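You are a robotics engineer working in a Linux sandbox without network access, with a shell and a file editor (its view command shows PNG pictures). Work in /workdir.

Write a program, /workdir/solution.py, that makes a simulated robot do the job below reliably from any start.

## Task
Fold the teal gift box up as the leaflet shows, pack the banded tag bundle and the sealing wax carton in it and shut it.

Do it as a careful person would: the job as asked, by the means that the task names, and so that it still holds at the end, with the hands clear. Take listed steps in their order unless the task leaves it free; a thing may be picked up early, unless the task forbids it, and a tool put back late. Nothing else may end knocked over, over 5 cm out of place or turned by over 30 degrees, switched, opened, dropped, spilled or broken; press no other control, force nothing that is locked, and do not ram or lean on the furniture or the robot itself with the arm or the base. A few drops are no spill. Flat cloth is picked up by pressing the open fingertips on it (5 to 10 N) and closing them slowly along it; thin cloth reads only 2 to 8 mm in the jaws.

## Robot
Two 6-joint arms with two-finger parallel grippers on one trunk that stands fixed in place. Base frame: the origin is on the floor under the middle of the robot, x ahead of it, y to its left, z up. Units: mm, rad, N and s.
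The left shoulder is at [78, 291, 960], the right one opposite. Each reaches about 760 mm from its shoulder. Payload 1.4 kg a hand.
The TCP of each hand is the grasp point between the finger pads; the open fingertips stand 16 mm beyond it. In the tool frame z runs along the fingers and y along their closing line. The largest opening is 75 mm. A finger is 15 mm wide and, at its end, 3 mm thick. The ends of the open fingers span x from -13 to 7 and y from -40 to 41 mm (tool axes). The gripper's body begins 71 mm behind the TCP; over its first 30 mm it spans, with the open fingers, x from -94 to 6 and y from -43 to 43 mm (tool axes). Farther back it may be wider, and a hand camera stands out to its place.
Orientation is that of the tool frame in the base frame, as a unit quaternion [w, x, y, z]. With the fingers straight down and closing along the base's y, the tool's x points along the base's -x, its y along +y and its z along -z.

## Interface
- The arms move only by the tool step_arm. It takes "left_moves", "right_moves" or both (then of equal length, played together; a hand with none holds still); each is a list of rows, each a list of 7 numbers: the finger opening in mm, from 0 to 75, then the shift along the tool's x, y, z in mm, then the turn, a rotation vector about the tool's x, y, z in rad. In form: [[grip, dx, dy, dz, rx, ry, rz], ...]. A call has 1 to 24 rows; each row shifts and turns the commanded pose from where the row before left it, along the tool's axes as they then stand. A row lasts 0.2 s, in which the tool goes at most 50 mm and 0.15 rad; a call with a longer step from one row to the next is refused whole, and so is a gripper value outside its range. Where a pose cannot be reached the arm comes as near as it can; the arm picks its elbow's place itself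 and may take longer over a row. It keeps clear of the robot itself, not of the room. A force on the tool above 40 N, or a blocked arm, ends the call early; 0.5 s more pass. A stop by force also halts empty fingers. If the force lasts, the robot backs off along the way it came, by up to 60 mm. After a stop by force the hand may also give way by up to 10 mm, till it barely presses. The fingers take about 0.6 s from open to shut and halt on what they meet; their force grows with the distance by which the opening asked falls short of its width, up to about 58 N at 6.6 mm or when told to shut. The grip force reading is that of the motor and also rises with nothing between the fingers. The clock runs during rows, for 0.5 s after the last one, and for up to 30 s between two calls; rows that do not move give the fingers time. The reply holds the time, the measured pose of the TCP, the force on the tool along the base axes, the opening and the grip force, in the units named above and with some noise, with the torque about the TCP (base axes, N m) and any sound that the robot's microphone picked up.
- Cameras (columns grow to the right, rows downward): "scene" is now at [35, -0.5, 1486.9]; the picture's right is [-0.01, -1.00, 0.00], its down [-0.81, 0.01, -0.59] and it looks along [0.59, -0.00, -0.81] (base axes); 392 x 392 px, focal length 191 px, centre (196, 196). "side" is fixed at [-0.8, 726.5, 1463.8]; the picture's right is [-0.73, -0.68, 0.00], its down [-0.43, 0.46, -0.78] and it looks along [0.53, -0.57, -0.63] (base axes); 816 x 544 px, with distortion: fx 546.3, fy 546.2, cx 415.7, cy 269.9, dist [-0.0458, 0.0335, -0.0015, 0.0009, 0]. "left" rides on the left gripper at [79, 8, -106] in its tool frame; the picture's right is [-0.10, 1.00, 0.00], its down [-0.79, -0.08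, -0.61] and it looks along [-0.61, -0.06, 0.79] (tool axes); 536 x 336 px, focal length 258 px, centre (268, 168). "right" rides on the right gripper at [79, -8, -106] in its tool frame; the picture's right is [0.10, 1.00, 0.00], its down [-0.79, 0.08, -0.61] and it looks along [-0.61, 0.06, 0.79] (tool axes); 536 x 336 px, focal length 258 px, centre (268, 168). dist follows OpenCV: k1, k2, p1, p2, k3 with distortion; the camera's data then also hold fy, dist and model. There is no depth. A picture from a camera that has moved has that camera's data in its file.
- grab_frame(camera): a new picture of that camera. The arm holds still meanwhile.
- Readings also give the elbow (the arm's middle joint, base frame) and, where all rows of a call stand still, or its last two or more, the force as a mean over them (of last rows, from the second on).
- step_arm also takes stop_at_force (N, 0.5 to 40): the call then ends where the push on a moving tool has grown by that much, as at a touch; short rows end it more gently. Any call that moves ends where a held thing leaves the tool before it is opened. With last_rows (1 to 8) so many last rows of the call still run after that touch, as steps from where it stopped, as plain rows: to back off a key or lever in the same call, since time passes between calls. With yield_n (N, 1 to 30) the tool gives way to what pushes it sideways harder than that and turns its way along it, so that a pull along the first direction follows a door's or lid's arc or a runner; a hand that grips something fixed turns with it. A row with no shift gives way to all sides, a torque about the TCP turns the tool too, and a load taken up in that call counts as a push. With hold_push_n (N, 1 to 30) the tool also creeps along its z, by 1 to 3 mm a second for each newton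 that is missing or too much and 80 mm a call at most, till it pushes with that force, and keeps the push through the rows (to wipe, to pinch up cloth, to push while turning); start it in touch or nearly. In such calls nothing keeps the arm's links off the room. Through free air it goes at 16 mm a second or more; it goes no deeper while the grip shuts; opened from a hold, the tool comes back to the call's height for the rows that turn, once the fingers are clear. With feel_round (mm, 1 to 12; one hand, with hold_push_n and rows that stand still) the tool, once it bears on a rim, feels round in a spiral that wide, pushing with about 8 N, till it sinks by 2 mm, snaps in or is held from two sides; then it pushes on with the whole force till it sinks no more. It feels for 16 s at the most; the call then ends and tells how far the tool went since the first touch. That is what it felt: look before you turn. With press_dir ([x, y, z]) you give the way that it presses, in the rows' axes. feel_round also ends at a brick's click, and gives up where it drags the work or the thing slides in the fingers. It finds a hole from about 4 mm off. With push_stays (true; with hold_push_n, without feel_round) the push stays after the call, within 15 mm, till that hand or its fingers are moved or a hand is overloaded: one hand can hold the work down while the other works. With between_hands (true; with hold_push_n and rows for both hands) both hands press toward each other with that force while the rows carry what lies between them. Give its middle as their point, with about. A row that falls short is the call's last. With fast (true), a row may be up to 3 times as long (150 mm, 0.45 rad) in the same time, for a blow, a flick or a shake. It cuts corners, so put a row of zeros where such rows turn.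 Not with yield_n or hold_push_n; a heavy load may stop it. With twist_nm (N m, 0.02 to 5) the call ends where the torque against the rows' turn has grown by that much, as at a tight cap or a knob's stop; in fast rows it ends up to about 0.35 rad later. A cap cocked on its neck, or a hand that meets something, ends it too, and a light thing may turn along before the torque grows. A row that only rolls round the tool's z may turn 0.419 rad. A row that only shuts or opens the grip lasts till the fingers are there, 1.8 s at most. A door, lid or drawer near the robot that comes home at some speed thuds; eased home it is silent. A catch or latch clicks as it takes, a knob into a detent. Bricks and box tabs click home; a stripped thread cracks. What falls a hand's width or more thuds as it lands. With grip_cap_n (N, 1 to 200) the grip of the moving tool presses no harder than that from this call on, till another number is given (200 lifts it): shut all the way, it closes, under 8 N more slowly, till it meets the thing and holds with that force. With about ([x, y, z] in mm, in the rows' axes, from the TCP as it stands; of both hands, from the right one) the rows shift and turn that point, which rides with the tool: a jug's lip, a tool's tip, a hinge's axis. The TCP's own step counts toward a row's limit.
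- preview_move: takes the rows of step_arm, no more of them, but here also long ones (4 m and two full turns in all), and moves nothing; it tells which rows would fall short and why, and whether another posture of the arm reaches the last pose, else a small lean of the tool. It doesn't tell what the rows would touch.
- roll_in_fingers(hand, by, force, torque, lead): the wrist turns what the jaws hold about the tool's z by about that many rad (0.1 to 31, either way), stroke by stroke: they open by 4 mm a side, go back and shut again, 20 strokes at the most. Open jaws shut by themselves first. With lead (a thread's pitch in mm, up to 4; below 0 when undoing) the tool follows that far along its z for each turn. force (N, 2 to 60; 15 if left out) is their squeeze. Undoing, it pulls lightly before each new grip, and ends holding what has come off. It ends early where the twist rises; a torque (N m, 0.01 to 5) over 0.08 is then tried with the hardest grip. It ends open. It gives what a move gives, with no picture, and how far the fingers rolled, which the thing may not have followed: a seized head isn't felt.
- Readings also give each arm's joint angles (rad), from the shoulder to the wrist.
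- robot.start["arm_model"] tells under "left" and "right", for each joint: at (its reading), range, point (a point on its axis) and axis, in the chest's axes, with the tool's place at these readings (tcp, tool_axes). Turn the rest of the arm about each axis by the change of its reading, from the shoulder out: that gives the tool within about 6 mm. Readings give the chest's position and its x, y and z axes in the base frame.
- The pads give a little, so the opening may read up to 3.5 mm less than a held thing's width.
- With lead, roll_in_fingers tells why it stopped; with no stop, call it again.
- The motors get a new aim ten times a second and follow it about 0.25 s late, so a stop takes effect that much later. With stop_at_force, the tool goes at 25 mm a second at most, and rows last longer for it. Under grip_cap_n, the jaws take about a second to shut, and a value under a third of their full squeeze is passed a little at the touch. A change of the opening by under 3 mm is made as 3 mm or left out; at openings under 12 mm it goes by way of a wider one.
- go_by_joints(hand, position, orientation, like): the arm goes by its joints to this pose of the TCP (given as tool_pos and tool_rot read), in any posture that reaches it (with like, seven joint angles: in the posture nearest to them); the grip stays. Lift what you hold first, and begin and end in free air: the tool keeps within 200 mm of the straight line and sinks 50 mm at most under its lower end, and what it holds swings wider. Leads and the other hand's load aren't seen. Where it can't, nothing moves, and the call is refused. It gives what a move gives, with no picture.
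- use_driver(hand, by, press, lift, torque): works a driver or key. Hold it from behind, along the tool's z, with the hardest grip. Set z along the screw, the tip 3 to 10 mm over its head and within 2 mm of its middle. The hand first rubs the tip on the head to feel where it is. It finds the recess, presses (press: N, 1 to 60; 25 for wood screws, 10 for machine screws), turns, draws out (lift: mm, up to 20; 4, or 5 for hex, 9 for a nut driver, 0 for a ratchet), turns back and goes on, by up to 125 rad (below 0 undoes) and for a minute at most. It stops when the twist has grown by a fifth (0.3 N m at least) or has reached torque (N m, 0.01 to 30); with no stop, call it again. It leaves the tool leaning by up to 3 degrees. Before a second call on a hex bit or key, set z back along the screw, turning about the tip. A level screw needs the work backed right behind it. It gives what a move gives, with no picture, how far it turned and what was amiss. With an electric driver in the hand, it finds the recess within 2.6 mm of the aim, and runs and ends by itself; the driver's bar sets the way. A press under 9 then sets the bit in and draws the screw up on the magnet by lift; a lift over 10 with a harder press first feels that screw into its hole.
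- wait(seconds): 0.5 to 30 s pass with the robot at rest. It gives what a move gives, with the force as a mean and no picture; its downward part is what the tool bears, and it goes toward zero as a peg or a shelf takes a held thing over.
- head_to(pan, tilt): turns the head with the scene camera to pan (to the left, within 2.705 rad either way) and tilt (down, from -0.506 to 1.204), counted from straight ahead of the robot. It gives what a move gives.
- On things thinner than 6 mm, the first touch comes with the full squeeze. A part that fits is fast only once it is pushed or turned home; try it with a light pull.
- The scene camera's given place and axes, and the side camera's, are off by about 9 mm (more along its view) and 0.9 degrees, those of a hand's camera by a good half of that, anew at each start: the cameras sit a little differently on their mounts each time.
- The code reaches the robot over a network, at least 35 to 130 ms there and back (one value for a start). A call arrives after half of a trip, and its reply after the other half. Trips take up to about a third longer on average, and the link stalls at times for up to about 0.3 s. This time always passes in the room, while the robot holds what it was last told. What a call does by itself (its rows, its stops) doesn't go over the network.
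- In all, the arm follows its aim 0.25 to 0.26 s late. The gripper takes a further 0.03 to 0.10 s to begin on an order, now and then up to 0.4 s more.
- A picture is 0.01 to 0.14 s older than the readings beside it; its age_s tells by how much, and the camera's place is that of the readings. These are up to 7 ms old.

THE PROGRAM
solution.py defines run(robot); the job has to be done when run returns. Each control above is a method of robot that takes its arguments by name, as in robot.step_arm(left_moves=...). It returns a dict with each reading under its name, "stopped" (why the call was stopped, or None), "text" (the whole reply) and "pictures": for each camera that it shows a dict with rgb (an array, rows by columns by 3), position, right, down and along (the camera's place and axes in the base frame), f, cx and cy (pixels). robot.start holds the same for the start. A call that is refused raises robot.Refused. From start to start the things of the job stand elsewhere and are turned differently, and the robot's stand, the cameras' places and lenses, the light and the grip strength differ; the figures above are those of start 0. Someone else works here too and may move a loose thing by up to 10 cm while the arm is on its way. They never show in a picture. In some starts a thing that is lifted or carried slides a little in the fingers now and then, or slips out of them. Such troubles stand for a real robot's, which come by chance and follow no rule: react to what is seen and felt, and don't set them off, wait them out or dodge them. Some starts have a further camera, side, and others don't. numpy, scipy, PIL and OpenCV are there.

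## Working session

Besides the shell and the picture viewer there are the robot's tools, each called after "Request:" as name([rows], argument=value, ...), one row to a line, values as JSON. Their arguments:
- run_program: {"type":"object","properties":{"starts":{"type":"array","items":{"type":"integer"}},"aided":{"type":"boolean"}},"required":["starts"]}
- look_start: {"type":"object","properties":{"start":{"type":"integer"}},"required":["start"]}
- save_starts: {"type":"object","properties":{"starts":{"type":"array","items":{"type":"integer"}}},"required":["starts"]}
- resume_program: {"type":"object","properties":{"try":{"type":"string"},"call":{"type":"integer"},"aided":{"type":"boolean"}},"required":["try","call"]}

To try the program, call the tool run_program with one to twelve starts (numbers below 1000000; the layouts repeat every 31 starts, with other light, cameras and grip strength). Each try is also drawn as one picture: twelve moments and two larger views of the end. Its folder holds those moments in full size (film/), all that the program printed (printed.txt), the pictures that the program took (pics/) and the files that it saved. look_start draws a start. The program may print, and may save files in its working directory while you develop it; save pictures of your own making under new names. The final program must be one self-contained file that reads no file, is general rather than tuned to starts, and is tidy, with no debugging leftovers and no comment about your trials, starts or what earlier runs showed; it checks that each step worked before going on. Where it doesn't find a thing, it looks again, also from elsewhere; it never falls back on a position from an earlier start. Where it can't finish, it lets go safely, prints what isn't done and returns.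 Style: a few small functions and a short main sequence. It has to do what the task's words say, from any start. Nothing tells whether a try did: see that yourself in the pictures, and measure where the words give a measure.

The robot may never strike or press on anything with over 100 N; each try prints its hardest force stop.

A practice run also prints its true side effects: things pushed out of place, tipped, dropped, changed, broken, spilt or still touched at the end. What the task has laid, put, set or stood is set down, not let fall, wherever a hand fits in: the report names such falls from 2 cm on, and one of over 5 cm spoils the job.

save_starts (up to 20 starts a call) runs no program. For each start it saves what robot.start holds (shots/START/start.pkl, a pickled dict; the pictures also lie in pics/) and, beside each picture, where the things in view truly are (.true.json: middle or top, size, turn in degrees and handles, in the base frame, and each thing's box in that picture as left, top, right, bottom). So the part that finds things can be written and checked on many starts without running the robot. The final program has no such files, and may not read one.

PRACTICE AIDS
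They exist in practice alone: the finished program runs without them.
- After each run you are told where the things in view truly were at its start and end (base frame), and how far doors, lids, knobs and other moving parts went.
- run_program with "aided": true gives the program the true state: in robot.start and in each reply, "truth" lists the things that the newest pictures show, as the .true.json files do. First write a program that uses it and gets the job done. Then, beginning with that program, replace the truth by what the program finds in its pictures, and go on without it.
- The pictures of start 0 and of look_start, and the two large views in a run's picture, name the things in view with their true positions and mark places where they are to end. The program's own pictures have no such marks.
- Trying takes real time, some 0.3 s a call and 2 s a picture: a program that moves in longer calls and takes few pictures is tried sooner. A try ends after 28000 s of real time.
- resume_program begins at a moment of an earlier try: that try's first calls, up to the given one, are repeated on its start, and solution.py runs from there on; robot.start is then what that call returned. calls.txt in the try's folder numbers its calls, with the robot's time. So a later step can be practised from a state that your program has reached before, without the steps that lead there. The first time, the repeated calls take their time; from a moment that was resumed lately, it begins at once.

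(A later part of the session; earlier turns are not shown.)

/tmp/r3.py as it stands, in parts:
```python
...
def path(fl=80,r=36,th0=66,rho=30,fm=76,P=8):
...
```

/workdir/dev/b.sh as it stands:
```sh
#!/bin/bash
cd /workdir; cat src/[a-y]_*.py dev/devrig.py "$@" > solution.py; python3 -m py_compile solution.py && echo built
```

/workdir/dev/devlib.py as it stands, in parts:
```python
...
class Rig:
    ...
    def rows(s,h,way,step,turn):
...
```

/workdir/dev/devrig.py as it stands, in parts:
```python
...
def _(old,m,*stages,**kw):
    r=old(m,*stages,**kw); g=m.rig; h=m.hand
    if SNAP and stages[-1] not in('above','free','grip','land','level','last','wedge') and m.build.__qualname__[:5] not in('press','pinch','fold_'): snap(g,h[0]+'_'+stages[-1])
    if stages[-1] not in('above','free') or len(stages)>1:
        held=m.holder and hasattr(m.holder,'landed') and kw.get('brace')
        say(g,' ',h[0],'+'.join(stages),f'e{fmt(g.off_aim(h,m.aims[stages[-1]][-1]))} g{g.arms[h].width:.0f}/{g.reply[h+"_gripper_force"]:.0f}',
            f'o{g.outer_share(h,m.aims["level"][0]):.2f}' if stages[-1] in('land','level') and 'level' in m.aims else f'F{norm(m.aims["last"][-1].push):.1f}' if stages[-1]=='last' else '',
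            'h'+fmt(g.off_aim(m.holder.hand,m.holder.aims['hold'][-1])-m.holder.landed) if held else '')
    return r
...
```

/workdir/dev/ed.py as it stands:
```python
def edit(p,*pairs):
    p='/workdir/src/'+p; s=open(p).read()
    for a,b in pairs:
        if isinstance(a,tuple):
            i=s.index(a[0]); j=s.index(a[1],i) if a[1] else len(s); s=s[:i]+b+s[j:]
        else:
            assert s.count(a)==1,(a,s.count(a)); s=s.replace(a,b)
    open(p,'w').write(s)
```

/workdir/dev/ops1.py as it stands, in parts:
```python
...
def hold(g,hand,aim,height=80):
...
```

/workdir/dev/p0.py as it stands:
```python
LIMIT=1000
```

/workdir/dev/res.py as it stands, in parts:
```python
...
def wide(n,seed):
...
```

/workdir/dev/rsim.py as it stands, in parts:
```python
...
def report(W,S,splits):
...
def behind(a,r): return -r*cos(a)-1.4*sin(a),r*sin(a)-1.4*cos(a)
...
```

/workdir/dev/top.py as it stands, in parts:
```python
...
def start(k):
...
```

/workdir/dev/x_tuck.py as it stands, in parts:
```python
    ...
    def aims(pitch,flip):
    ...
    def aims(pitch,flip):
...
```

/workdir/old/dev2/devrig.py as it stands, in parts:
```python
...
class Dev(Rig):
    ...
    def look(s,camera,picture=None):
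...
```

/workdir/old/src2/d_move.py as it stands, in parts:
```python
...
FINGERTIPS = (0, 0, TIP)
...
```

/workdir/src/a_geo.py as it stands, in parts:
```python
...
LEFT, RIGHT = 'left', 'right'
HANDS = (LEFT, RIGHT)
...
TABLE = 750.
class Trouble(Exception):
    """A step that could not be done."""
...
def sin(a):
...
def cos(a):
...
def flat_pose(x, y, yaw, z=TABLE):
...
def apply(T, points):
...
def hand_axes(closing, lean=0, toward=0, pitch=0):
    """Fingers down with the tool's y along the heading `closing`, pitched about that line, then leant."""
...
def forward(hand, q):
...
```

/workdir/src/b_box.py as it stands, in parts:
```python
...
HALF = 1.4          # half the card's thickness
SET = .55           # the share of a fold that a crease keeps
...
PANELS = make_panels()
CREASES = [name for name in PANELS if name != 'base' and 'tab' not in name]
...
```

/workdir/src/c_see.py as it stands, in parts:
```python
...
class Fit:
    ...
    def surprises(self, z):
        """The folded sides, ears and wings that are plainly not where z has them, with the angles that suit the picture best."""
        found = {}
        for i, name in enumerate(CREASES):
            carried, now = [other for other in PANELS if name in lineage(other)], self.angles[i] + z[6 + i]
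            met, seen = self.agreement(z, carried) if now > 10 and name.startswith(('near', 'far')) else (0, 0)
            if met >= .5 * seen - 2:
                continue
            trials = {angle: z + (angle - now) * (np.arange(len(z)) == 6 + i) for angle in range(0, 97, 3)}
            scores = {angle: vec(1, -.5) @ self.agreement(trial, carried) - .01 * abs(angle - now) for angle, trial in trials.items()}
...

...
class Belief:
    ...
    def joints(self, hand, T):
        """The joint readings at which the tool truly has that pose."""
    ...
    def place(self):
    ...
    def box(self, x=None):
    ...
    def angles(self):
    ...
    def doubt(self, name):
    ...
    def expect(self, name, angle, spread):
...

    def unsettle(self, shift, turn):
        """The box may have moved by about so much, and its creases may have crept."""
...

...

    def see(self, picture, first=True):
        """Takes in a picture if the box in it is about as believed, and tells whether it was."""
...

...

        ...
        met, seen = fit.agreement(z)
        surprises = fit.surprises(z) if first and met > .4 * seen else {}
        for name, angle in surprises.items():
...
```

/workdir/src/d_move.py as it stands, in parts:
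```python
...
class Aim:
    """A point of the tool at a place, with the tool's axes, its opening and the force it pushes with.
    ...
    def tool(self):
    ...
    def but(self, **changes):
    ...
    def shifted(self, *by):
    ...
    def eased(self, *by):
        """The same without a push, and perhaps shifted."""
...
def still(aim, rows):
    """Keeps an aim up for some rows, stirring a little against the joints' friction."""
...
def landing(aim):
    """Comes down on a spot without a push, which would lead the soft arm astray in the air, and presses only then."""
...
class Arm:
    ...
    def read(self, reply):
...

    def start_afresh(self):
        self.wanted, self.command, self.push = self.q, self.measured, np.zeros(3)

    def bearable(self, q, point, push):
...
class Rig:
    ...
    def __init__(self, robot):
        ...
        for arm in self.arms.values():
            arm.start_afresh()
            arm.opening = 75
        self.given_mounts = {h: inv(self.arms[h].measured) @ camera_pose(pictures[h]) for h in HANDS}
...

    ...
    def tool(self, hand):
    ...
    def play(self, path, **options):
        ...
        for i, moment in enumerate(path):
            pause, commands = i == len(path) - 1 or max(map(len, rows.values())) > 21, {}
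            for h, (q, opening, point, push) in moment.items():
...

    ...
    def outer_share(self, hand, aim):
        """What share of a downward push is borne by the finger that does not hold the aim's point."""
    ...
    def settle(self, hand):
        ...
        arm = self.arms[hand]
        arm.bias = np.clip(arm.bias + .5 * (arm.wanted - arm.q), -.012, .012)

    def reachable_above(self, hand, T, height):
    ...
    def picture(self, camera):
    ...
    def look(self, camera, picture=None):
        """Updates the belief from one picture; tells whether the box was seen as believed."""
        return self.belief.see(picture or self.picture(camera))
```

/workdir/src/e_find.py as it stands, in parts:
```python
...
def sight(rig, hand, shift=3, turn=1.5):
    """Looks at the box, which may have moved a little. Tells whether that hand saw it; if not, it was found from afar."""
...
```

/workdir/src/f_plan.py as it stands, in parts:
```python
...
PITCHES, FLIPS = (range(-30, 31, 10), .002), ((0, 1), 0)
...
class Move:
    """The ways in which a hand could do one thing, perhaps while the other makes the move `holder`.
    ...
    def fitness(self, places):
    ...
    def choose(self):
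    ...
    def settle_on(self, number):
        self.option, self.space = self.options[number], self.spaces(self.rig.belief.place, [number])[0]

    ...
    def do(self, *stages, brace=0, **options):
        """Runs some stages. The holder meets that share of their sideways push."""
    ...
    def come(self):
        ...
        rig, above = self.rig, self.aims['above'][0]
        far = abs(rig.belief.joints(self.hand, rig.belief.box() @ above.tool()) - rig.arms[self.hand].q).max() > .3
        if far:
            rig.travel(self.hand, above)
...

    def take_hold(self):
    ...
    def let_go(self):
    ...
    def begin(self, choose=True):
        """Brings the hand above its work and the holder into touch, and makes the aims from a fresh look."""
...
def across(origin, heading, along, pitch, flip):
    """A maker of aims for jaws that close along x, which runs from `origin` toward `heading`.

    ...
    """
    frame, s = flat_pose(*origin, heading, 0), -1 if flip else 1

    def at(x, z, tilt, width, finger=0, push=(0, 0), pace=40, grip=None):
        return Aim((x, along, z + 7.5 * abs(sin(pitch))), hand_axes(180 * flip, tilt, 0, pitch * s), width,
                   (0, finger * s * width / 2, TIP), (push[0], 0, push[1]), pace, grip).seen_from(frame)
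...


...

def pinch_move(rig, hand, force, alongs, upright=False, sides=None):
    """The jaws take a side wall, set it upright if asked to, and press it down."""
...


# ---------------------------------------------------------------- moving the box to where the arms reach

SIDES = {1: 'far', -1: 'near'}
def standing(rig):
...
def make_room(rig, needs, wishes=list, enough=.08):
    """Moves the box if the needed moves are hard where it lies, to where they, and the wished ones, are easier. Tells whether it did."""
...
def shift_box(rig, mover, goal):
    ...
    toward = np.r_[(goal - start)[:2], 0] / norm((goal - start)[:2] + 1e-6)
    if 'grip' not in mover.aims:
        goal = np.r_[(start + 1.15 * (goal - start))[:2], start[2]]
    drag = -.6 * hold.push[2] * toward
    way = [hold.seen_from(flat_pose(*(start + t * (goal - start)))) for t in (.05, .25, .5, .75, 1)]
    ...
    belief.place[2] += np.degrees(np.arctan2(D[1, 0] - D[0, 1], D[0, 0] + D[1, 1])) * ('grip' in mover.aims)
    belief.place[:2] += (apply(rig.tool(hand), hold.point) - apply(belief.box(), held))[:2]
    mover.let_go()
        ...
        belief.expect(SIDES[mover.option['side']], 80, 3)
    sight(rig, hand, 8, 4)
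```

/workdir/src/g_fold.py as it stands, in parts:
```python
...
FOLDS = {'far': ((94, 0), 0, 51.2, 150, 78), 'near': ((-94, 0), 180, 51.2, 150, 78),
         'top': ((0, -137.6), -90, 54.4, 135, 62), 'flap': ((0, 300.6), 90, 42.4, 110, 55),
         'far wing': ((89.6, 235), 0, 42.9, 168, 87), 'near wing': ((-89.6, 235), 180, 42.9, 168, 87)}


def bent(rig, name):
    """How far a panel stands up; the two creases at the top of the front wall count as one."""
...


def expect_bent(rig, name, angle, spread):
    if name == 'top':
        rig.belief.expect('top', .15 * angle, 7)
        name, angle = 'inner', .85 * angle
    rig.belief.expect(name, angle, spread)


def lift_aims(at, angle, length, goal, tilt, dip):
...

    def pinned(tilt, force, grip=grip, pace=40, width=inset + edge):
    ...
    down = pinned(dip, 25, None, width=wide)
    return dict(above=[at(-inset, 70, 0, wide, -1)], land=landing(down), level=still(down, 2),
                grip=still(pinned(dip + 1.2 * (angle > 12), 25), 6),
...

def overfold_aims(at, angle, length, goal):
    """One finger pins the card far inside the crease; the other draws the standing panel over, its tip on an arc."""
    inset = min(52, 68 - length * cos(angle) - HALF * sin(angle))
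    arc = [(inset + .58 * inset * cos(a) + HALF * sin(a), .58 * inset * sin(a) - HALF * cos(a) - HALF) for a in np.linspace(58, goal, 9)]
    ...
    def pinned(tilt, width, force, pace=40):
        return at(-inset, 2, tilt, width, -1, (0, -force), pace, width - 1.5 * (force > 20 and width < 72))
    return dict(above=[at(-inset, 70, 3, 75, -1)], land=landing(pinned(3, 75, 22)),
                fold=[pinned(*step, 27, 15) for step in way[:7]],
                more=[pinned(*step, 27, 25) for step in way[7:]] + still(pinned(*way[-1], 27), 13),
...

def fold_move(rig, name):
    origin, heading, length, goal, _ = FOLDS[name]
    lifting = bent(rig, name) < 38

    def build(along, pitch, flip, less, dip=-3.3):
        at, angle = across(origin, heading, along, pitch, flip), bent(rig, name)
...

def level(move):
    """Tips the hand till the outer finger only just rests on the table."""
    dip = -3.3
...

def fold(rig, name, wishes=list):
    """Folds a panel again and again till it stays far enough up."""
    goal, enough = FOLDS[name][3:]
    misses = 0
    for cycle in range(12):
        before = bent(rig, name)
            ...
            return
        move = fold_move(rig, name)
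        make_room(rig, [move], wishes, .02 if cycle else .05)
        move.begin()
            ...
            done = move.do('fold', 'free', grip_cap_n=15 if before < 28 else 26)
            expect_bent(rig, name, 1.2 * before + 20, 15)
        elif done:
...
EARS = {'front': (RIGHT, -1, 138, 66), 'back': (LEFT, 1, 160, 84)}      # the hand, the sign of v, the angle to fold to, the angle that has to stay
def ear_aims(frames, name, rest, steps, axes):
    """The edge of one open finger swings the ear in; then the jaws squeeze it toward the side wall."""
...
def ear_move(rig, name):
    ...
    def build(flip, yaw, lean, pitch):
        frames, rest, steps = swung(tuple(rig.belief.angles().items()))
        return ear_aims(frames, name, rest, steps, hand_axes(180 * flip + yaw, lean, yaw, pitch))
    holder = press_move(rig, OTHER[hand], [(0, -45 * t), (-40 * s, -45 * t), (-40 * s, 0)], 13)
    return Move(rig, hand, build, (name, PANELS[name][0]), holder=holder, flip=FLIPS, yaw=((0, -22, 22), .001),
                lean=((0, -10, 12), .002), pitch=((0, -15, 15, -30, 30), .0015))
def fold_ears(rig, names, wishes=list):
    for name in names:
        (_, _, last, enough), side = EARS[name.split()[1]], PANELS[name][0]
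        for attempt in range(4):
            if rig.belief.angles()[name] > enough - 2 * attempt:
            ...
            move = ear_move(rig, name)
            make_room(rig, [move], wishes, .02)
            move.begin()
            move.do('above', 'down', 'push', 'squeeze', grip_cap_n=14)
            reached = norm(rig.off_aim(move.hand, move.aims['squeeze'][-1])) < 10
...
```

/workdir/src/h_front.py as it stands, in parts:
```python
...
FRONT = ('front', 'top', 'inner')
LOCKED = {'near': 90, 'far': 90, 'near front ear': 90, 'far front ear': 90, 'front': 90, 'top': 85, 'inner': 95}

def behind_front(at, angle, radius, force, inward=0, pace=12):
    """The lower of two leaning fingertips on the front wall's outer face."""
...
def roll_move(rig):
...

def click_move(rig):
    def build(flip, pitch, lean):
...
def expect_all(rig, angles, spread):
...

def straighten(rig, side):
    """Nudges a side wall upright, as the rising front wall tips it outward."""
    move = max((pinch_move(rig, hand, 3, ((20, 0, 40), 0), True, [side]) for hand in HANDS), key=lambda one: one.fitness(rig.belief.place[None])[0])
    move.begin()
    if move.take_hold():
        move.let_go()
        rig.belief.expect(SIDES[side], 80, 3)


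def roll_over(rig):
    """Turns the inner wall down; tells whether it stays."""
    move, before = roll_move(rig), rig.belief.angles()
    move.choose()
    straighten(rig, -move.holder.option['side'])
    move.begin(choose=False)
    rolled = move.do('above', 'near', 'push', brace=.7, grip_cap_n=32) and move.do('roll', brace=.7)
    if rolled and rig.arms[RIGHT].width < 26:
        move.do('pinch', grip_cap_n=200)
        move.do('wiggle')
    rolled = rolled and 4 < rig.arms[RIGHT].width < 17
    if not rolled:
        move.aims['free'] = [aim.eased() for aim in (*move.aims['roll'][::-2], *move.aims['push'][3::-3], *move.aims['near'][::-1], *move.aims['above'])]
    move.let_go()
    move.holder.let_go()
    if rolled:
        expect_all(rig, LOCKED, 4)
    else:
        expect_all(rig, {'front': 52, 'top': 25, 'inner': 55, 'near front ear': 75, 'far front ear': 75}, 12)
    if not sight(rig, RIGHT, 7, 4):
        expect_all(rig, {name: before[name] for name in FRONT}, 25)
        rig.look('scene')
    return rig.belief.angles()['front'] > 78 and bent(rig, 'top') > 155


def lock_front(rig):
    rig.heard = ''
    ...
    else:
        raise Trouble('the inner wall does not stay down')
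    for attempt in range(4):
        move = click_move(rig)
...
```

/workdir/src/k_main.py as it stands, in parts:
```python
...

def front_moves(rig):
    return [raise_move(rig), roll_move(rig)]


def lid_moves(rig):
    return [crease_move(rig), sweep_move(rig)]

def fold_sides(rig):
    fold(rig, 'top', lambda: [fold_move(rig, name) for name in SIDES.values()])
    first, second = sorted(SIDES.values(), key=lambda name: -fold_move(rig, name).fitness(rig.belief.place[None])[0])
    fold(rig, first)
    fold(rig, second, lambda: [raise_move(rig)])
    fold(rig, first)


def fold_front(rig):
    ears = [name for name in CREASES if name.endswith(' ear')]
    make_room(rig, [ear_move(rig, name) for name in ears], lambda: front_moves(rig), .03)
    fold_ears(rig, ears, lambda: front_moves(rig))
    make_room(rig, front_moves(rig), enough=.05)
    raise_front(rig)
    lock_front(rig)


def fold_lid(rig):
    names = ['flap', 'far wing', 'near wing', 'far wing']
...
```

```bash
cd /workdir; cat > /tmp/e1.py <<'E'
exec(open('/workdir/dev/ed.py').read())
edit('c_see.py',
("for angle in range(0, 97, 3)}","for angle in range(24, 97, 3)}"),
("    def unsettle(self, shift, turn):","""    def loosen(self, names, spread):
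        for name in names:
            self.expect(name, self.angles()[name], np.hypot(self.doubt(name), spread))

    def unsettle(self, shift, turn):"""),
("    def see(self, picture, first=True):","    def see(self, picture, wary=True):"),
("if first and met","if wary and met"))
edit('d_move.py',
("""    def start_afresh(self):
        self.wanted, self.command, self.push = self.q, self.measured, np.zeros(3)
""","""    def start_afresh(self, lost=True):
        \"\"\"After a stop the robot's commanded pose is known only roughly, till the next rest in free air.\"\"\"
        self.wanted, self.command, self.push, self.lost = self.q, self.measured, np.zeros(3), lost
"""),
("            arm.start_afresh()\n            arm.opening","            arm.start_afresh(False)\n            arm.opening"),
("max(map(len, rows.values())) > 21","max(map(len, rows.values())) > 20"),
("""        arm.bias = np.clip(arm.bias + .5 * (arm.wanted - arm.q), -.012, .012)
""","""        if arm.lost or abs(arm.wanted - arm.q).max() > .025:
            arm.wanted, arm.command, arm.lost = arm.q, arm.measured @ inv(forward(hand, arm.wanted)) @ arm.command, False
        arm.bias = np.clip(arm.bias + .5 * (arm.wanted - arm.q), -.012, .012)
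"""),
("""        return self.belief.see(picture or self.picture(camera))""",
"""        return self.belief.see(picture or self.picture(camera), min(apply(self.tool(h), FINGERTIPS)[2] for h in HANDS) > TABLE + 45)"""))
edit('f_plan.py',
("        self.option, self.space = self.options[number], self.spaces","        self.number, self.option, self.space = number, self.options[number], self.spaces"),
("""        far = abs(rig.belief.joints(self.hand, rig.belief.box() @ above.tool()) - rig.arms[self.hand].q).max() > .3
""","""        far = rig.arms[self.hand].lost or abs(rig.belief.joints(self.hand, rig.belief.box() @ above.tool()) - rig.arms[self.hand].q).max() > .3
"""),
("""        return Aim((x, along, z + 7.5 * abs(sin(pitch))), hand_axes""","""        return Aim((x - corner * sin(tilt), along, z + corner * cos(tilt)), hand_axes"""),
("    frame, s = flat_pose(*origin, heading, 0), -1 if flip else 1\n","    frame, s, corner = flat_pose(*origin, heading, 0), -1 if flip else 1, 7.5 * abs(sin(pitch))\n"),
(("def pinch_move(","# ---------------------------------------------------------------- moving the box"),
'''def pinch_move(rig, hand, force, alongs, tilts=(), sides=None):
    """The jaws take a side wall and press it down. With tilts for the hand to choose from, they set it upright."""
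    def build(side, along, pitch, flip, tilt):
        at, angle = across((94 * side, 0), 90 - 90 * side, along * side, pitch, flip), rig.belief.angles()[SIDES[side]]
        x, tilt = 25 * cos(angle), tilt if tilts else (angle - 90) / 2
        shut, loose = at(0 if tilts else x, 25, tilt, 3, grip=0), at(x + .25 * max(tilt, 0), 25, tilt, 40, pace=25)
        return dict(above=[loose.shifted(0, 0, 50)], down=[loose], grip=still(shut, 4), hold=[shut.but(push=(0, 0, -force))],
                    free=[shut, loose, loose, loose.eased(0, 0, 50)])
    return Move(rig, hand, build, tuple(SIDES.values()), side=(sides or standing(rig), 0), along=alongs, pitch=PITCHES, flip=FLIPS,
                tilt=(tilts or (0,), .004))


'''),
("""    if 'grip' not in mover.aims:
        goal = np.r_[(start + 1.15 * (goal - start))[:2], start[2]]
""","""    carried = 1 if 'grip' in mover.aims else .69        # card under a pressing finger lags behind
    goal = start + (goal - start) / carried * (1, 1, 'grip' in mover.aims)
"""),
("    belief.place[:2] += (apply(rig.tool(hand), hold.point) - apply(belief.box(), held))[:2]","    belief.place[:2] += carried * (apply(rig.tool(hand), hold.point) - apply(belief.box(), held))[:2]"),
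("    sight(rig, hand, 8, 4)\n","    sight(rig, hand, 8 / carried, 4 / carried)\n"))
edit('g_fold.py',
("""         'top': ((0, -137.6), -90, 54.4, 135, 62), 'flap': ((0, 300.6), 90, 42.4, 110, 55),
""","""         'top': ((0, -137.6), -90, 54.4, 162, 84), 'front': ((0, -86.6), -90, 58, 86, 41), 'flap': ((0, 300.6), 90, 42.4, 110, 55),
"""),
("""        rig.belief.expect('top', .15 * angle, 7)
        name, angle = 'inner', .85 * angle
""","""        rig.belief.expect('top', .4 * angle, 4 + .12 * angle)
        name, angle = 'inner', .6 * angle
    if name == 'front':
        rig.belief.loosen(('near', 'far', 'near front ear', 'far front ear', 'inner'), 4)
"""),
("    return dict(above=[at(-inset, 70, 0, wide, -1)], land=landing(down),","    return dict(above=[at(9 - inset, 70, 0, wide, -1)], land=[at(9 - inset, 28, dip, wide, -1), *landing(down)],"),
("    inset = min(52, 68 - length","    inset = min(max(52, length + 3), 68 - length"),
("""land=landing(pinned(3, 75, 22)),
                fold=[pinned(*step, 27, 15) for step in way[:7]],""","""land=landing(pinned(3, 75, 20)),
                fold=[pinned(*step, 21 + i, 15) for i, step in enumerate(way[:7])],"""),
("def fold_move(rig, name):\n    origin, heading, length, goal, _ = FOLDS[name]\n    lifting = bent(rig, name) < 38\n",
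 "def fold_move(rig, name):\n    origin, heading, length, goal, _ = FOLDS[name]\n    lifting = bent(rig, name) < 38 or name == 'front'\n"),
("    def build(along, pitch, flip, less, dip=-3.3):","    def build(along, pitch, flip, less, dip=DIP):"),
("def bent(rig, name):","DIP = -3.3          # the tilt at which both open fingertips should meet the table\n\n\ndef bent(rig, name):"),
(("def level(move):","def fold(rig"),'''def level(move, dip):
    """Tips the hand till the outer finger rests on the table too."""
    for _ in range(4):
        if dip != DIP:
            move.aims = move.build(**move.option, dip=dip)
            move.do('level')
        if move.rig.outer_share(move.hand, move.aims['level'][0]) > .1:
            return
        dip -= 1.2


'''),
("                level(move)\n","                level(move, DIP - misses % 3)\n"),
("            expect_bent(rig, name, 1.2 * before + 20, 15)","            expect_bent(rig, name, min(1.2 * before + 20, SET * goal), 15)"),
("        return ear_aims(frames, name, rest, steps, hand_axes(180 * flip + yaw, lean, yaw, pitch))","        return ear_aims(frames, name, rest, steps, hand_axes(180 - 180 * flip + yaw, lean, yaw, pitch))"),
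("holder=holder, flip=FLIPS, yaw","holder=holder, flip=((0, 1), .02 * (t < 0)), yaw"),
("""        (_, _, last, enough), side = EARS[name.split()[1]], PANELS[name][0]
""","""        (_, _, last, enough), side, tried = EARS[name.split()[1]], PANELS[name][0], []
"""),
("""            make_room(rig, [move], wishes, .02)
            move.begin()
""","""            move.costs[tried] += .03
            make_room(rig, [move], wishes, .02 - .03 * attempt)
            move.begin()
            tried.append(move.number)
"""))
edit('k_main.py',
(("def front_moves","def lid_moves"),'''def front_moves(rig):
    return [roll_move(rig), fold_move(rig, 'top')]


'''),
(("def fold_sides","def fold_lid"),'''def fold_sides(rig):
    first, second = sorted(SIDES.values(), key=lambda name: -fold_move(rig, name).fitness(rig.belief.place[None])[0])
    fold(rig, first, lambda: [fold_move(rig, second)])
    fold(rig, second, lambda: front_moves(rig))
    fold(rig, first)


def fold_front(rig):
    ears = [name for name in CREASES if name.endswith(' ear')]
    make_room(rig, [ear_move(rig, name) for name in ears], lambda: front_moves(rig), .03)
    fold_ears(rig, ears, lambda: front_moves(rig))
    fold(rig, 'top', lambda: [roll_move(rig)])
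    fold(rig, 'front', lambda: [roll_move(rig)])
    lock_front(rig)


'''))
E
python3 /tmp/e1.py; tail -n 2 /tmp/es_a.log /tmp/es_b.log; grep -n "'first'\|first)" src/c_see.py
```

```text
==> /tmp/es_a.log <==
18 1.46 0.65
19 1.55 0.67

==> /tmp/es_b.log <==
18 1.43 0.62
19 1.49 0.63
253:        for i, (value, spread) in enumerate(zip(values, spreads), first):
```

```bash
cd /workdir; sleep 560; tail -n 2 /tmp/es_a.log /tmp/es_b.log
```

```text
==> /tmp/es_a.log <==
 [ -1.4  19.6  -7.3   0.    0.3  -2.6  58.    0.4]]
(19, 74) 0.55 L0.1 E0.1 | (74, 19) 0.97 L0.0 E0.0 | (45, 45) 0.90 L0.0 E0.1 | (58, 32) 0.85 L0.1 E0.0 | (32, 60) 0.65 L0.1 E0.1 | (26, 66) 0.75 L0.1 E0.1 | (70, 8) 0.97 L0.0 E0.0 all 0.81

==> /tmp/es_b.log <==
 [ -1.4  21.1  -8.1   0.    1.   -2.5  58.    0.4]]
(19, 74) 0.62 L0.1 E0.1 | (74, 19) 0.95 L0.0 E0.0 | (45, 45) 0.93 L0.1 E0.0 | (58, 32) 0.85 L0.1 E0.0 | (32, 60) 0.70 L0.1 E0.1 | (26, 66) 0.72 L0.1 E0.1 | (70, 8) 1.00 L0.0 E0.0 all 0.82
```

```bash
cd /workdir; tail -n 18 /tmp/es_a.log; tail -n 18 /tmp/es_b.log; grep -n "roll_aims\|raise_" src/*.py dev/devrig.py dev/fake.py | cut -c1-140
```

```text
[[-37.1  23.8  66.   75.    0.    0.   32.    0. ]
 [-25.1  25.8  66.   75.    0.    0.   32.    0.5]
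 [-17.   31.7  66.   75.    3.9   1.9  32.    0.5]
 [-10.   34.3  67.6  75.    4.8   2.9  32.    0.5]
 [-11.8  34.8  67.6  55.4   4.9   1.5  32.    0.6]
 [ -4.6  26.   54.   48.2   4.   -2.6  32.    0.6]
 [-15.2  18.3  47.9  50.4   2.5  -6.3  32.    0.6]
 [-16.1  15.5  36.6  39.4   4.5  -9.6  32.    0.6]
 [-17.7  18.5  32.1  34.4   3.2  -8.1  32.    0.4]
 [ -6.4  20.8  18.6  30.7   2.5  -7.8  32.    0.6]
 [ -1.   23.8   1.8  26.4   4.9  -8.5  32.    0.6]
 [ -0.1  22.2   4.8  20.4   4.5  -6.6  32.    0.6]
 [ -1.4  19.3  19.6   5.    3.5  -4.4  32.    0.8]
 [ -1.4  20.5  18.1   0.    2.   -3.2  58.    0.6]
 [ -1.4  21.2   9.2   0.    1.1  -3.3  58.    0.4]
 [ -1.4  20.3 -10.2   0.    1.3  -2.7  58.    0.6]
 [ -1.4  19.6  -7.3   0.    0.3  -2.6  58.    0.4]]
(19, 74) 0.55 L0.1 E0.1 | (74, 19) 0.97 L0.0 E0.0 | (45, 45) 0.90 L0.0 E0.1 | (58, 32) 0.85 L0.1 E0.0 | (32, 60) 0.65 L0.1 E0.1 | (26, 66) 0.75 L0.1 E0.1 | (70, 8) 0.97 L0.0 E0.0 all 0.81
[[-38.5  25.3  68.   75.    0.    0.   32.    0. ]
 [-26.5  27.3  68.   75.    0.    0.   32.    0.5]
 [-20.2  32.2  68.   75.    2.9   1.7  32.    0.5]
 [-11.8  37.1  67.5  75.    4.3   2.8  32.    0.5]
 [-13.5  35.7  67.3  53.7   5.5   1.4  32.    0.6]
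 [-10.2  27.9  55.1  48.3   5.1  -2.6  32.    0.6]
 [-16.8  19.7  49.3  51.5   3.6  -5.7  32.    0.6]
 [-18.2  18.3  37.8  39.5   5.3  -8.6  32.    0.6]
 [-21.3  18.3  31.3  36.2   4.   -7.7  32.    0.4]
 [-10.   16.5  17.1  33.5   3.   -7.1  32.    0.6]
 [ -6.5  19.    0.7  27.3   5.   -7.6  32.    0.6]
 [ -3.   20.7   4.5  22.    4.5  -6.7  32.    0.6]
 [ -1.4  19.3  18.4   5.    3.4  -5.1  32.    0.8]
 [ -1.4  18.4  19.9   0.    1.1  -1.7  58.    0.6]
 [ -1.4  21.1  10.5   0.    0.5  -1.2  58.    0.4]
 [ -1.4  22.9 -11.6   0.    1.7  -1.3  58.    0.6]
 [ -1.4  21.1  -8.1   0.    1.   -2.5  58.    0.4]]
(19, 74) 0.62 L0.1 E0.1 | (74, 19) 0.95 L0.0 E0.0 | (45, 45) 0.93 L0.1 E0.0 | (58, 32) 0.85 L0.1 E0.0 | (32, 60) 0.70 L0.1 E0.1 | (26, 66) 0.72 L0.1 E0.1 | (70, 8) 1.00 L0.0 E0.0 all 0.82
src/h_front.py:20:def raise_aims(at, angles):
src/h_front.py:31:def roll_aims(at, angles):
src/h_front.py:46:def raise_move(rig):
src/h_front.py:47:    return front_move(rig, raise_aims, {'swing': {'front': 90}, 'free': {'front': 50}}, press_move(rig, LEFT, [(0, 20), (0
src/h_front.py:52:    return front_move(rig, roll_aims, folds, pinch_move(rig, LEFT, 20, ((0, 20, 40, 55), 0), True))
src/h_front.py:68:def raise_front(rig):
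src/h_front.py:72:        move = raise_move(rig)
dev/devrig.py:110:for _n in ('survey','fold','fold_ears','raise_front','straighten','roll_over','lock_front','pack','crease_lid','shut'):
```

```bash
cd /workdir; cat > /tmp/r4.py <<'E'
import sys; sys.path.insert(0,'/workdir/dev'); import res; from res import *
def mk(R,f0=46):
    x,z=behind(f0,35); W=[(x-12,z-2,66,75,0,0,32,0),(x,z,66,75,0,0,32,.5)]
    W+=[(x,z,t,w,i,-d,32 if w>0 else 58,.6) for x,z,t,w,i,d in R]
    return W
R1=[(-18,32,67,75,3.5,-2),(-11,35.5,67,75,4.5,-3),(-12.5,35,67,54,5,-1.5),(-7,27,55,48,4.5,2.5),(-16,19,48,51,3,6),(-17,17,37,39,5,9),(-19,18.5,32,35,3.5,8),
    (-8,18.5,18,32,3,7.5),(-4,21,2,27,5,8),(-1.5,21,5,21,4.5,6.5),(-1.4,19,18,5,3.5,5),(-1.4,20,18,0,1.5,2.5),(-1.4,21,4,0,1,2),(-1.4,21,-10,0,1.5,2)]
R2=[(-17,32,66,75,3.5,-2),(-9.5,35,68,75,5.5,-2),(-10,34,68,52,5.5,-1.5),(-3.5,27,55,44,4.5,2),(-12.5,21,48,45,3,6.5),(-15,18.5,35,39,4,10),(-17.5,18.5,30,38,2.5,9),
    (-7.5,19,21,36,2.5,8),(-4,22,11,29,5.5,8),(-2.5,22,10,22,5.5,5),(-1.4,20,15,5,5,4),(-1.4,21,14,0,3,3),(-1.4,21,4,0,1,2),(-1.4,21,-8,0,1,2)]
R3=[tuple(round((a+b)) /2 for a,b in zip(p,q)) for p,q in zip(R1,R2)]
res.sp=sp=((45,45),(50,40),(74,19),(66,25),(55,55),(74,40),(40,70))
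for R in (R1,R2,R3): report(mk(R),res.wide(420,5),sp)
print(R3)
E
python3 /tmp/r4.py
```

```text
(45, 45) 0.80 L0.1 E0.1 | (50, 40) 0.70 L0.1 E0.2 | (74, 19) 0.98 L0.0 E0.0 | (66, 25) 0.88 L0.0 E0.1 | (55, 55) 0.85 L0.0 E0.1 | (74, 40) 0.95 L0.0 E0.0 | (40, 70) 0.85 L0.0 E0.0 all 0.86
(45, 45) 0.75 L0.0 E0.1 | (50, 40) 0.67 L0.1 E0.2 | (74, 19) 0.87 L0.0 E0.1 | (66, 25) 0.88 L0.0 E0.1 | (55, 55) 0.78 L0.0 E0.1 | (74, 40) 0.88 L0.0 E0.0 | (40, 70) 0.80 L0.0 E0.1 all 0.80
(45, 45) 0.80 L0.1 E0.1 | (50, 40) 0.70 L0.0 E0.2 | (74, 19) 0.95 L0.0 E0.0 | (66, 25) 0.88 L0.0 E0.1 | (55, 55) 0.80 L0.0 E0.1 | (74, 40) 0.97 L0.0 E0.0 | (40, 70) 0.82 L0.0 E0.1 all 0.85
[(-17.5, 32.0, 66.5, 75.0, 3.5, -2.0), (-10.0, 35.0, 67.5, 75.0, 5.0, -2.5), (-11.0, 34.5, 67.5, 53.0, 5.0, -1.5), (-5.0, 27.0, 55.0, 46.0, 4.5, 2.0), (-14.0, 20.0, 48.0, 48.0, 3.0, 6.0), (-16.0, 18.0, 36.0, 39.0, 4.5, 9.5), (-18.0, 18.5, 31.0, 36.5, 3.0, 8.5), (-8.0, 19.0, 19.5, 34.0, 3.0, 8.0), (-4.0, 21.5, 6.5, 28.0, 5.0, 8.0), (-2.0, 21.5, 7.5, 21.5, 5.0, 6.0), (-1.5, 19.5, 16.5, 5.0, 4.0, 4.5), (-1.5, 20.5, 16.0, 0.0, 2.0, 3.0), (-1.5, 21.0, 4.0, 0.0, 1.0, 2.0), (-1.5, 21.0, -9.0, 0.0, 1.0, 2.0)]
```

```bash
cd /workdir; cat > /tmp/e2.py <<'E'
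exec(open('/workdir/dev/ed.py').read())
edit('h_front.py',
(("def behind_front","def click_move"),'''# The roll, 0.6 s a line: the lower fingertip's place (inward from the front crease, and up), the hand's tilt, its opening,
# and its push inward and down. The wall is let out a little while the hand bears down, so that the ears sink and don't slip away.
ROLL = np.array([(-18, 32, 67, 75, 3.5, -2), (-11, 35.5, 67, 75, 4.5, -3), (-12.5, 35, 67, 54, 5, -1.5),
                 (-7, 27, 55, 48, 4.5, 2.5), (-16, 19, 48, 51, 3, 6), (-17, 17, 37, 39, 5, 9), (-19, 18.5, 32, 35, 3.5, 8),
                 (-8, 18.5, 18, 32, 3, 7.5), (-4, 21, 2, 27, 5, 8), (-1.5, 21, 5, 21, 4.5, 6.5), (-1.4, 19, 18, 5, 3.5, 5),
                 (-1.4, 20, 18, 0, 1.5, 2.5), (-1.4, 21, 4, 0, 1, 2), (-1.4, 21, -10, 0, 1.5, 2)])


def roll_aims(at, rest):
    """The lower of two leaning fingers pushes the front wall up; the upper one turns the inner wall down over the ears."""
    lines = np.vstack([(-35 * cos(rest) - HALF * sin(rest), 35 * sin(rest) - HALF * cos(rest), 66, 75, 0, 0), ROLL])
    aims = [at(x, z + HALF, tilt, width, -1, (inward, -down), grip=width * (width > 14))
            for a, b in zip(lines, lines[1:]) for x, z, tilt, width, inward, down in np.linspace(a, b, 4)[1:]]
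    first = at(*lines[0, :4], -1, pace=15)
    return dict(above=[first.eased(0, -42, 50)], near=[first.eased(0, -36, 10), first.eased(0, -12, -1), first],
                push=aims[:9], bear=aims[9:21], roll=aims[21:33], pinch=aims[33:],
                free=[*still(at(3, 19, 0, 44), 2), at(3, 76, 0, 44)])


def roll_move(rig):
    def build(**option):
        return roll_aims(across((0, -86.6), 90, **option), max(rig.belief.angles()['front'], 35))
    folds = {**dict.fromkeys(('above', 'near'), {'front': 45, 'top': 45, 'inner': 45}), 'push': {**LOCKED, 'top': 45, 'inner': 45},
             **dict.fromkeys(('bear', 'roll', 'pinch', 'free'), LOCKED)}
    return Move(rig, RIGHT, build, ('base', *FRONT), folds, pinch_move(rig, LEFT, 20, ((0, 20, 40), 0), (0,)),
                along=((0, -12, 12), .001), pitch=(range(-40, 41, 10), .002), flip=FLIPS)


def straighten_move(rig, hand, side):
    return pinch_move(rig, hand, 3, ((20, 0, 40), 0), (0, 10, 20), [side])


'''),
(("def raise_front","def lock_front"),'''def straighten(rig, side):
    """Nudges a side wall upright, as the rising front wall tips it outward."""
    move = max((straighten_move(rig, hand, side) for hand in HANDS), key=lambda one: one.fitness(rig.belief.place[None])[0])
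    move.begin()
    if move.take_hold():
        move.let_go()
    rig.belief.expect(SIDES[side], 80, 3)


def roll_over(rig, move):
    """Turns the inner wall down; tells whether it stays."""
    before = rig.belief.angles()
    move.choose()
    straighten(rig, -move.holder.option['side'])
    move.begin(choose=False)
    rolled = all(move.do(*stages, brace=.7, grip_cap_n=32) for stages in (('above', 'near', 'push'), ('bear',), ('roll',)))
    if rolled and rig.arms[RIGHT].width < 28:
        move.do('pinch', brace=.7, grip_cap_n=200)
    rolled = rolled and 4 < rig.arms[RIGHT].width < 15
    if not rolled:
        back = (*move.aims['roll'][5::-4], *move.aims['bear'][::-4], *move.aims['push'][4::-4], *move.aims['near'][::-1], *move.aims['above'])
        move.aims['free'] = [aim.eased().but(grip=min(aim.opening + 15, 75)) for aim in back]
    move.let_go()
    move.holder.let_go()
    if rolled:
        expect_all(rig, LOCKED, 4)
    else:
        expect_all(rig, {'front': 52, 'top': 50, 'inner': 55, 'near front ear': 78, 'far front ear': 78, 'near': 76, 'far': 76}, 10)
    if not sight(rig, RIGHT, 7, 4):
        expect_all(rig, {name: before[name] for name in FRONT}, 25)
        rig.look('scene')
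    return rig.belief.angles()['front'] > 78 and bent(rig, 'top') > 155


'''),
(("    for _ in range(4):\n        make_room(rig, [roll_move(rig)], enough=.02)","    else:\n        raise Trouble('the inner wall does not stay down')"),
'''    held = None
    for _ in range(4):
        make_room(rig, [roll_move(rig), straighten_move(rig, LEFT, 1)], enough=.03)
        move = roll_move(rig)
        move.holder.costs += [.03 * (option['side'] == held) for option in move.holder.options]
        if roll_over(rig, move):
            break
        held = move.holder.option['side']
'''))
edit('g_fold.py',
("""def fold_move(rig, name):
    origin, heading, length, goal, _ = FOLDS[name]
    lifting = bent(rig, name) < 38 or name == 'front'
""","""def fold_move(rig, name, lifting=False):
    origin, heading, length, goal, _ = FOLDS[name]
    lifting = lifting or bent(rig, name) < 38 or name == 'front'
"""),
("""    misses = 0
""","""    misses, stiff = 0, name == 'top'        # it takes a hard lift at the corner to break both creases at the top
"""),
("        move = fold_move(rig, name)\n        make_room","        move = fold_move(rig, name, stiff and before < 62)\n        stiff = stiff and before < 28\n        make_room"))
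E
python3 /tmp/e2.py; sed -i "s/'fold_ears','raise_front',/'fold_ears',/" dev/devrig.py; sed -i "s/not in('above','free','grip','land','level','last','wedge')/not in('above','free','grip','land','level','last')/" dev/devrig.py; echo "LIMIT=1500" > dev/p0.py; cat dev/fake.py; sed -n '/^def roll_over/,$p' src/h_front.py | tail -n 25
```

```text
"""A kinematic stand-in for the robot: checks that a script runs and stays in reach."""
import sys,pickle,os,json,glob
K=int(sys.argv[1]); os.makedirs(f'/tmp/fake_start{K}',exist_ok=True); os.chdir(f'/tmp/fake_start{K}'); open('log.txt','w')
src=open('/workdir/solution.py').read(); exec(compile(src,'/workdir/solution.py','exec'))
from scipy.spatial.transform import Rotation
TV,PLACE0,THINGS=pickle.load(open('/workdir/v/tables.pkl','rb'))[K%31]
class Fake:
    class Refused(Exception): pass
    def __init__(s,start):
        s.start=dict(pickle.load(open(f'/workdir/shots/{start}/start.pkl','rb')))
        s.T={h:pose(s.start[h+'_tool_pos'],Rotation.from_quat(np.roll(s.start[h+'_tool_rot'],-1)).as_matrix()) for h in HANDS}; s.w={h:75 for h in HANDS}; s.t=0; s.cap=200; s.item=0
    def reply(s):
        r={'stopped':None,'time':s.t}
        for h in HANDS: r.update({h+'_tool_pos':s.T[h][:3,3],h+'_tool_rot':np.roll(Rotation.from_matrix(s.T[h][:3,:3]).as_quat(),1),h+'_gripper_width':s.w[h] or (45 if s.cap==11 else 5),h+'_wrist_force':[0,0,0],h+'_gripper_force':0})
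        return r
    def step_arm(s,**kw):
        s.cap=kw.get('grip_cap_n',s.cap); json.dumps(kw)
        for h in HANDS:
            assert len(kw.get(h+'_moves',[]))<=24
            for row in kw.get(h+'_moves',[]):
                k=3 if kw.get('fast') else 1
                assert norm(row[1:4])<=50*k and norm(row[4:])<=.15*k and 0<=row[0]<=75,row
                s.T[h]=s.T[h]@nudge(vec(*row[1:])); s.w[h]=row[0]
        s.t+=.6+.2*max(len(kw.get(h+'_moves',[])) for h in HANDS)
        G=gap(*[arm_balls(h,backward(h,s.T[h]),s.w[h]) for h in HANDS])
        if G<40: log('   GAP',round(G))
        return s.reply()
    def wait(s,seconds): s.t+=seconds; return s.reply()
    def head_to(s,**k): return s.reply()
    def grab_frame(s,camera): return {'pictures':s.start['pictures']}
SNAP=False; LIMIT=5000
Rig.look=lambda s,c,p=None: True
Rig.picture=lambda s,c: None
Rig.touched=lambda *a: None
Rig.off_aim=lambda *a: np.zeros(3)
def find_box(rig,*a): rig.belief.assume(60,PLACE0,(1,1,1)); rig.heard='click'; return True
Table.__init__=lambda s,*a: s.__dict__.update(TV)
Rig.outer_share=lambda *a: .2
def spot_items(rig,p,items,packed):
    for i in items:
        if i.place is None: i.place=vec(*THINGS[i.name]['centre'][:2],THINGS[i.name]['yaw'])
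    return True
Item.locate=lambda s,rig,p,m,*a: (1,vec(*m))
@wrap(globals(),'draw_nearer')
def _(old,g,item): old(g,item); d=SHOULDER[RIGHT][:2]-item.place[:2]; item.place[:2]+=60*d/norm(d); log('DRAWN')
@wrap(globals(),'click_move')
def _(old,g): g.heard='click'; return old(g)
@wrap(globals(),'shift_box')
def _(old,g,m,goal): old(g,m,goal); g.belief.place[:]=goal
@wrap(Belief,'expect')
def _(old,b,n,a,s): old(b,n,{('front',42):50,('lid',78):90,('back',85):88}.get((n,a),a+3*(a>80 and n.endswith(' ear'))),s)
f=Fake(K%31)
if STATE:
    d=pickle.load(open(STATE,'rb')); f.T={h:d['arms'][h]['command'] for h in HANDS}
run(f)
        expect_all(rig, {name: before[name] for name in FRONT}, 25)
        rig.look('scene')
    return rig.belief.angles()['front'] > 78 and bent(rig, 'top') > 155


def lock_front(rig):
    rig.heard = ''
    held = None
    for _ in range(4):
        make_room(rig, [roll_move(rig), straighten_move(rig, LEFT, 1)], enough=.03)
        move = roll_move(rig)
        move.holder.costs += [.03 * (option['side'] == held) for option in move.holder.options]
        if roll_over(rig, move):
            break
        held = move.holder.option['side']
    else:
        raise Trouble('the inner wall does not stay down')
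    for attempt in range(4):
        move = click_move(rig)
        move.begin()
        move.do('above', 'press', *['harder'] * (attempt > 0), 'free') or move.let_go()
        sight(rig, move.hand)
        if 'click' in rig.heard:
            return expect_all(rig, LOCKED, 1)
    raise Trouble("the inner wall's tabs do not click home")
```

```bash
cd /workdir; python3 - <<'E'
exec(open('/workdir/dev/ed.py').read())
edit('h_front.py',("    rig.heard = ''\n    held = None\n","    rig.heard, held = '', None\n"))
E
bash dev/b.sh dev/p0.py; (python3 dev/fake.py 12 & python3 dev/fake.py 23; wait) 2>&1 | tail; for k in 12 23; do grep -a "SHIFT\|UNREACH\|GAP\|TROUBLE\|roll_move\|pinch_move\|Error" /tmp/fake_start$k/log.txt | cut -c1-120 | head -40; echo; done
```

```text
built
real 53 sim 595
real 62 sim 672
  > pinch_move l si-1 al0 pi0 fl1 ti0 s0.14 c0.00 pair0.00
47 110s SHIFT [441 180 9] -> [411 180 -9] 
  > pinch_move l si-1 al0 pi0 fl1 ti0 s0.13 c0.00 pair0.00
74 170s SHIFT [411 180 -9] -> [411 180 9] 
  > pinch_move l si-1 al0 pi0 fl1 ti0 s0.14 c0.00 pair0.00
92 206s SHIFT [411 180 9] -> [411 180 -9] 
  > roll_move r al0 pi-40 fl0 s0.03 c0.08 pair0.04
  > pinch_move l si1 al20 pi-20 fl1 ti0 s0.09 c0.04 pair0.00
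  > pinch_move l si-1 al40 pi0 fl0 ti0 s0.14 c0.00 pair0.14
  > pinch_move l si-1 al0 pi0 fl1 ti0 s0.13 c0.00 pair0.00
200 470s SHIFT [411 180 -9] -> [381 60 -9] 

22 35s SHIFT [549 102 20] -> [579 182 20] 
39 70s SHIFT [579 182 20] -> [549 262 20] 
  > pinch_move l si-1 al0 pi0 fl1 ti0 s0.13 c0.00 pair0.00
50 97s SHIFT [549 262 20] -> [519 142 20] 
  > pinch_move l si-1 al0 pi0 fl1 ti0 s0.13 c0.00 pair0.00
72 151s SHIFT [519 142 20] -> [489 142 2] 
  > pinch_move l si-1 al0 pi0 fl1 ti0 s0.14 c0.00 pair0.00
79 163s SHIFT [489 142 2] -> [549 62 -34] 
  > pinch_move l si-1 al0 pi0 fl1 ti0 s0.13 c0.00 pair0.00
92 190s SHIFT [549 62 -34] -> [519 102 20] 
  > pinch_move l si-1 al0 pi0 fl1 ti0 s0.14 c0.00 pair0.00
116 241s SHIFT [519 102 20] -> [489 142 2] 
  > pinch_move l si-1 al0 pi0 fl1 ti0 s0.13 c0.00 pair0.00
160 348s SHIFT [489 142 2] -> [519 102 20] 
  > roll_move r al12 pi-30 fl0 s0.03 c0.07 pair0.03
  > pinch_move l si1 al40 pi-30 fl0 ti0 s0.04 c0.06 pair0.00
  > pinch_move l si-1 al20 pi0 fl1 ti0 s0.14 c0.00 pair0.14
  > pinch_move l si-1 al35 pi20 fl1 ti0 s0.09 c0.05 pair0.00
217 479s SHIFT [519 102 20] -> [639 62 20] 
  > pinch_move l si-1 al35 pi30 fl1 ti0 s0.04 c0.07 pair0.00
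233 514s SHIFT [639 62 20] -> [699 262 74] 
  > pinch_move l si-1 al35 pi30 fl1 ti0 s0.03 c0.07 pair0.00
246 542s SHIFT [699 262 74] -> [579 62 20] 
  > pinch_move l si-1 al35 pi0 fl1 ti0 s0.11 c0.01 pair0.00
273 593s SHIFT [579 62 20] -> [519 22 20] 
```

```bash
cd /workdir; cp -r src old/src_051
```

```text
(no output)
```

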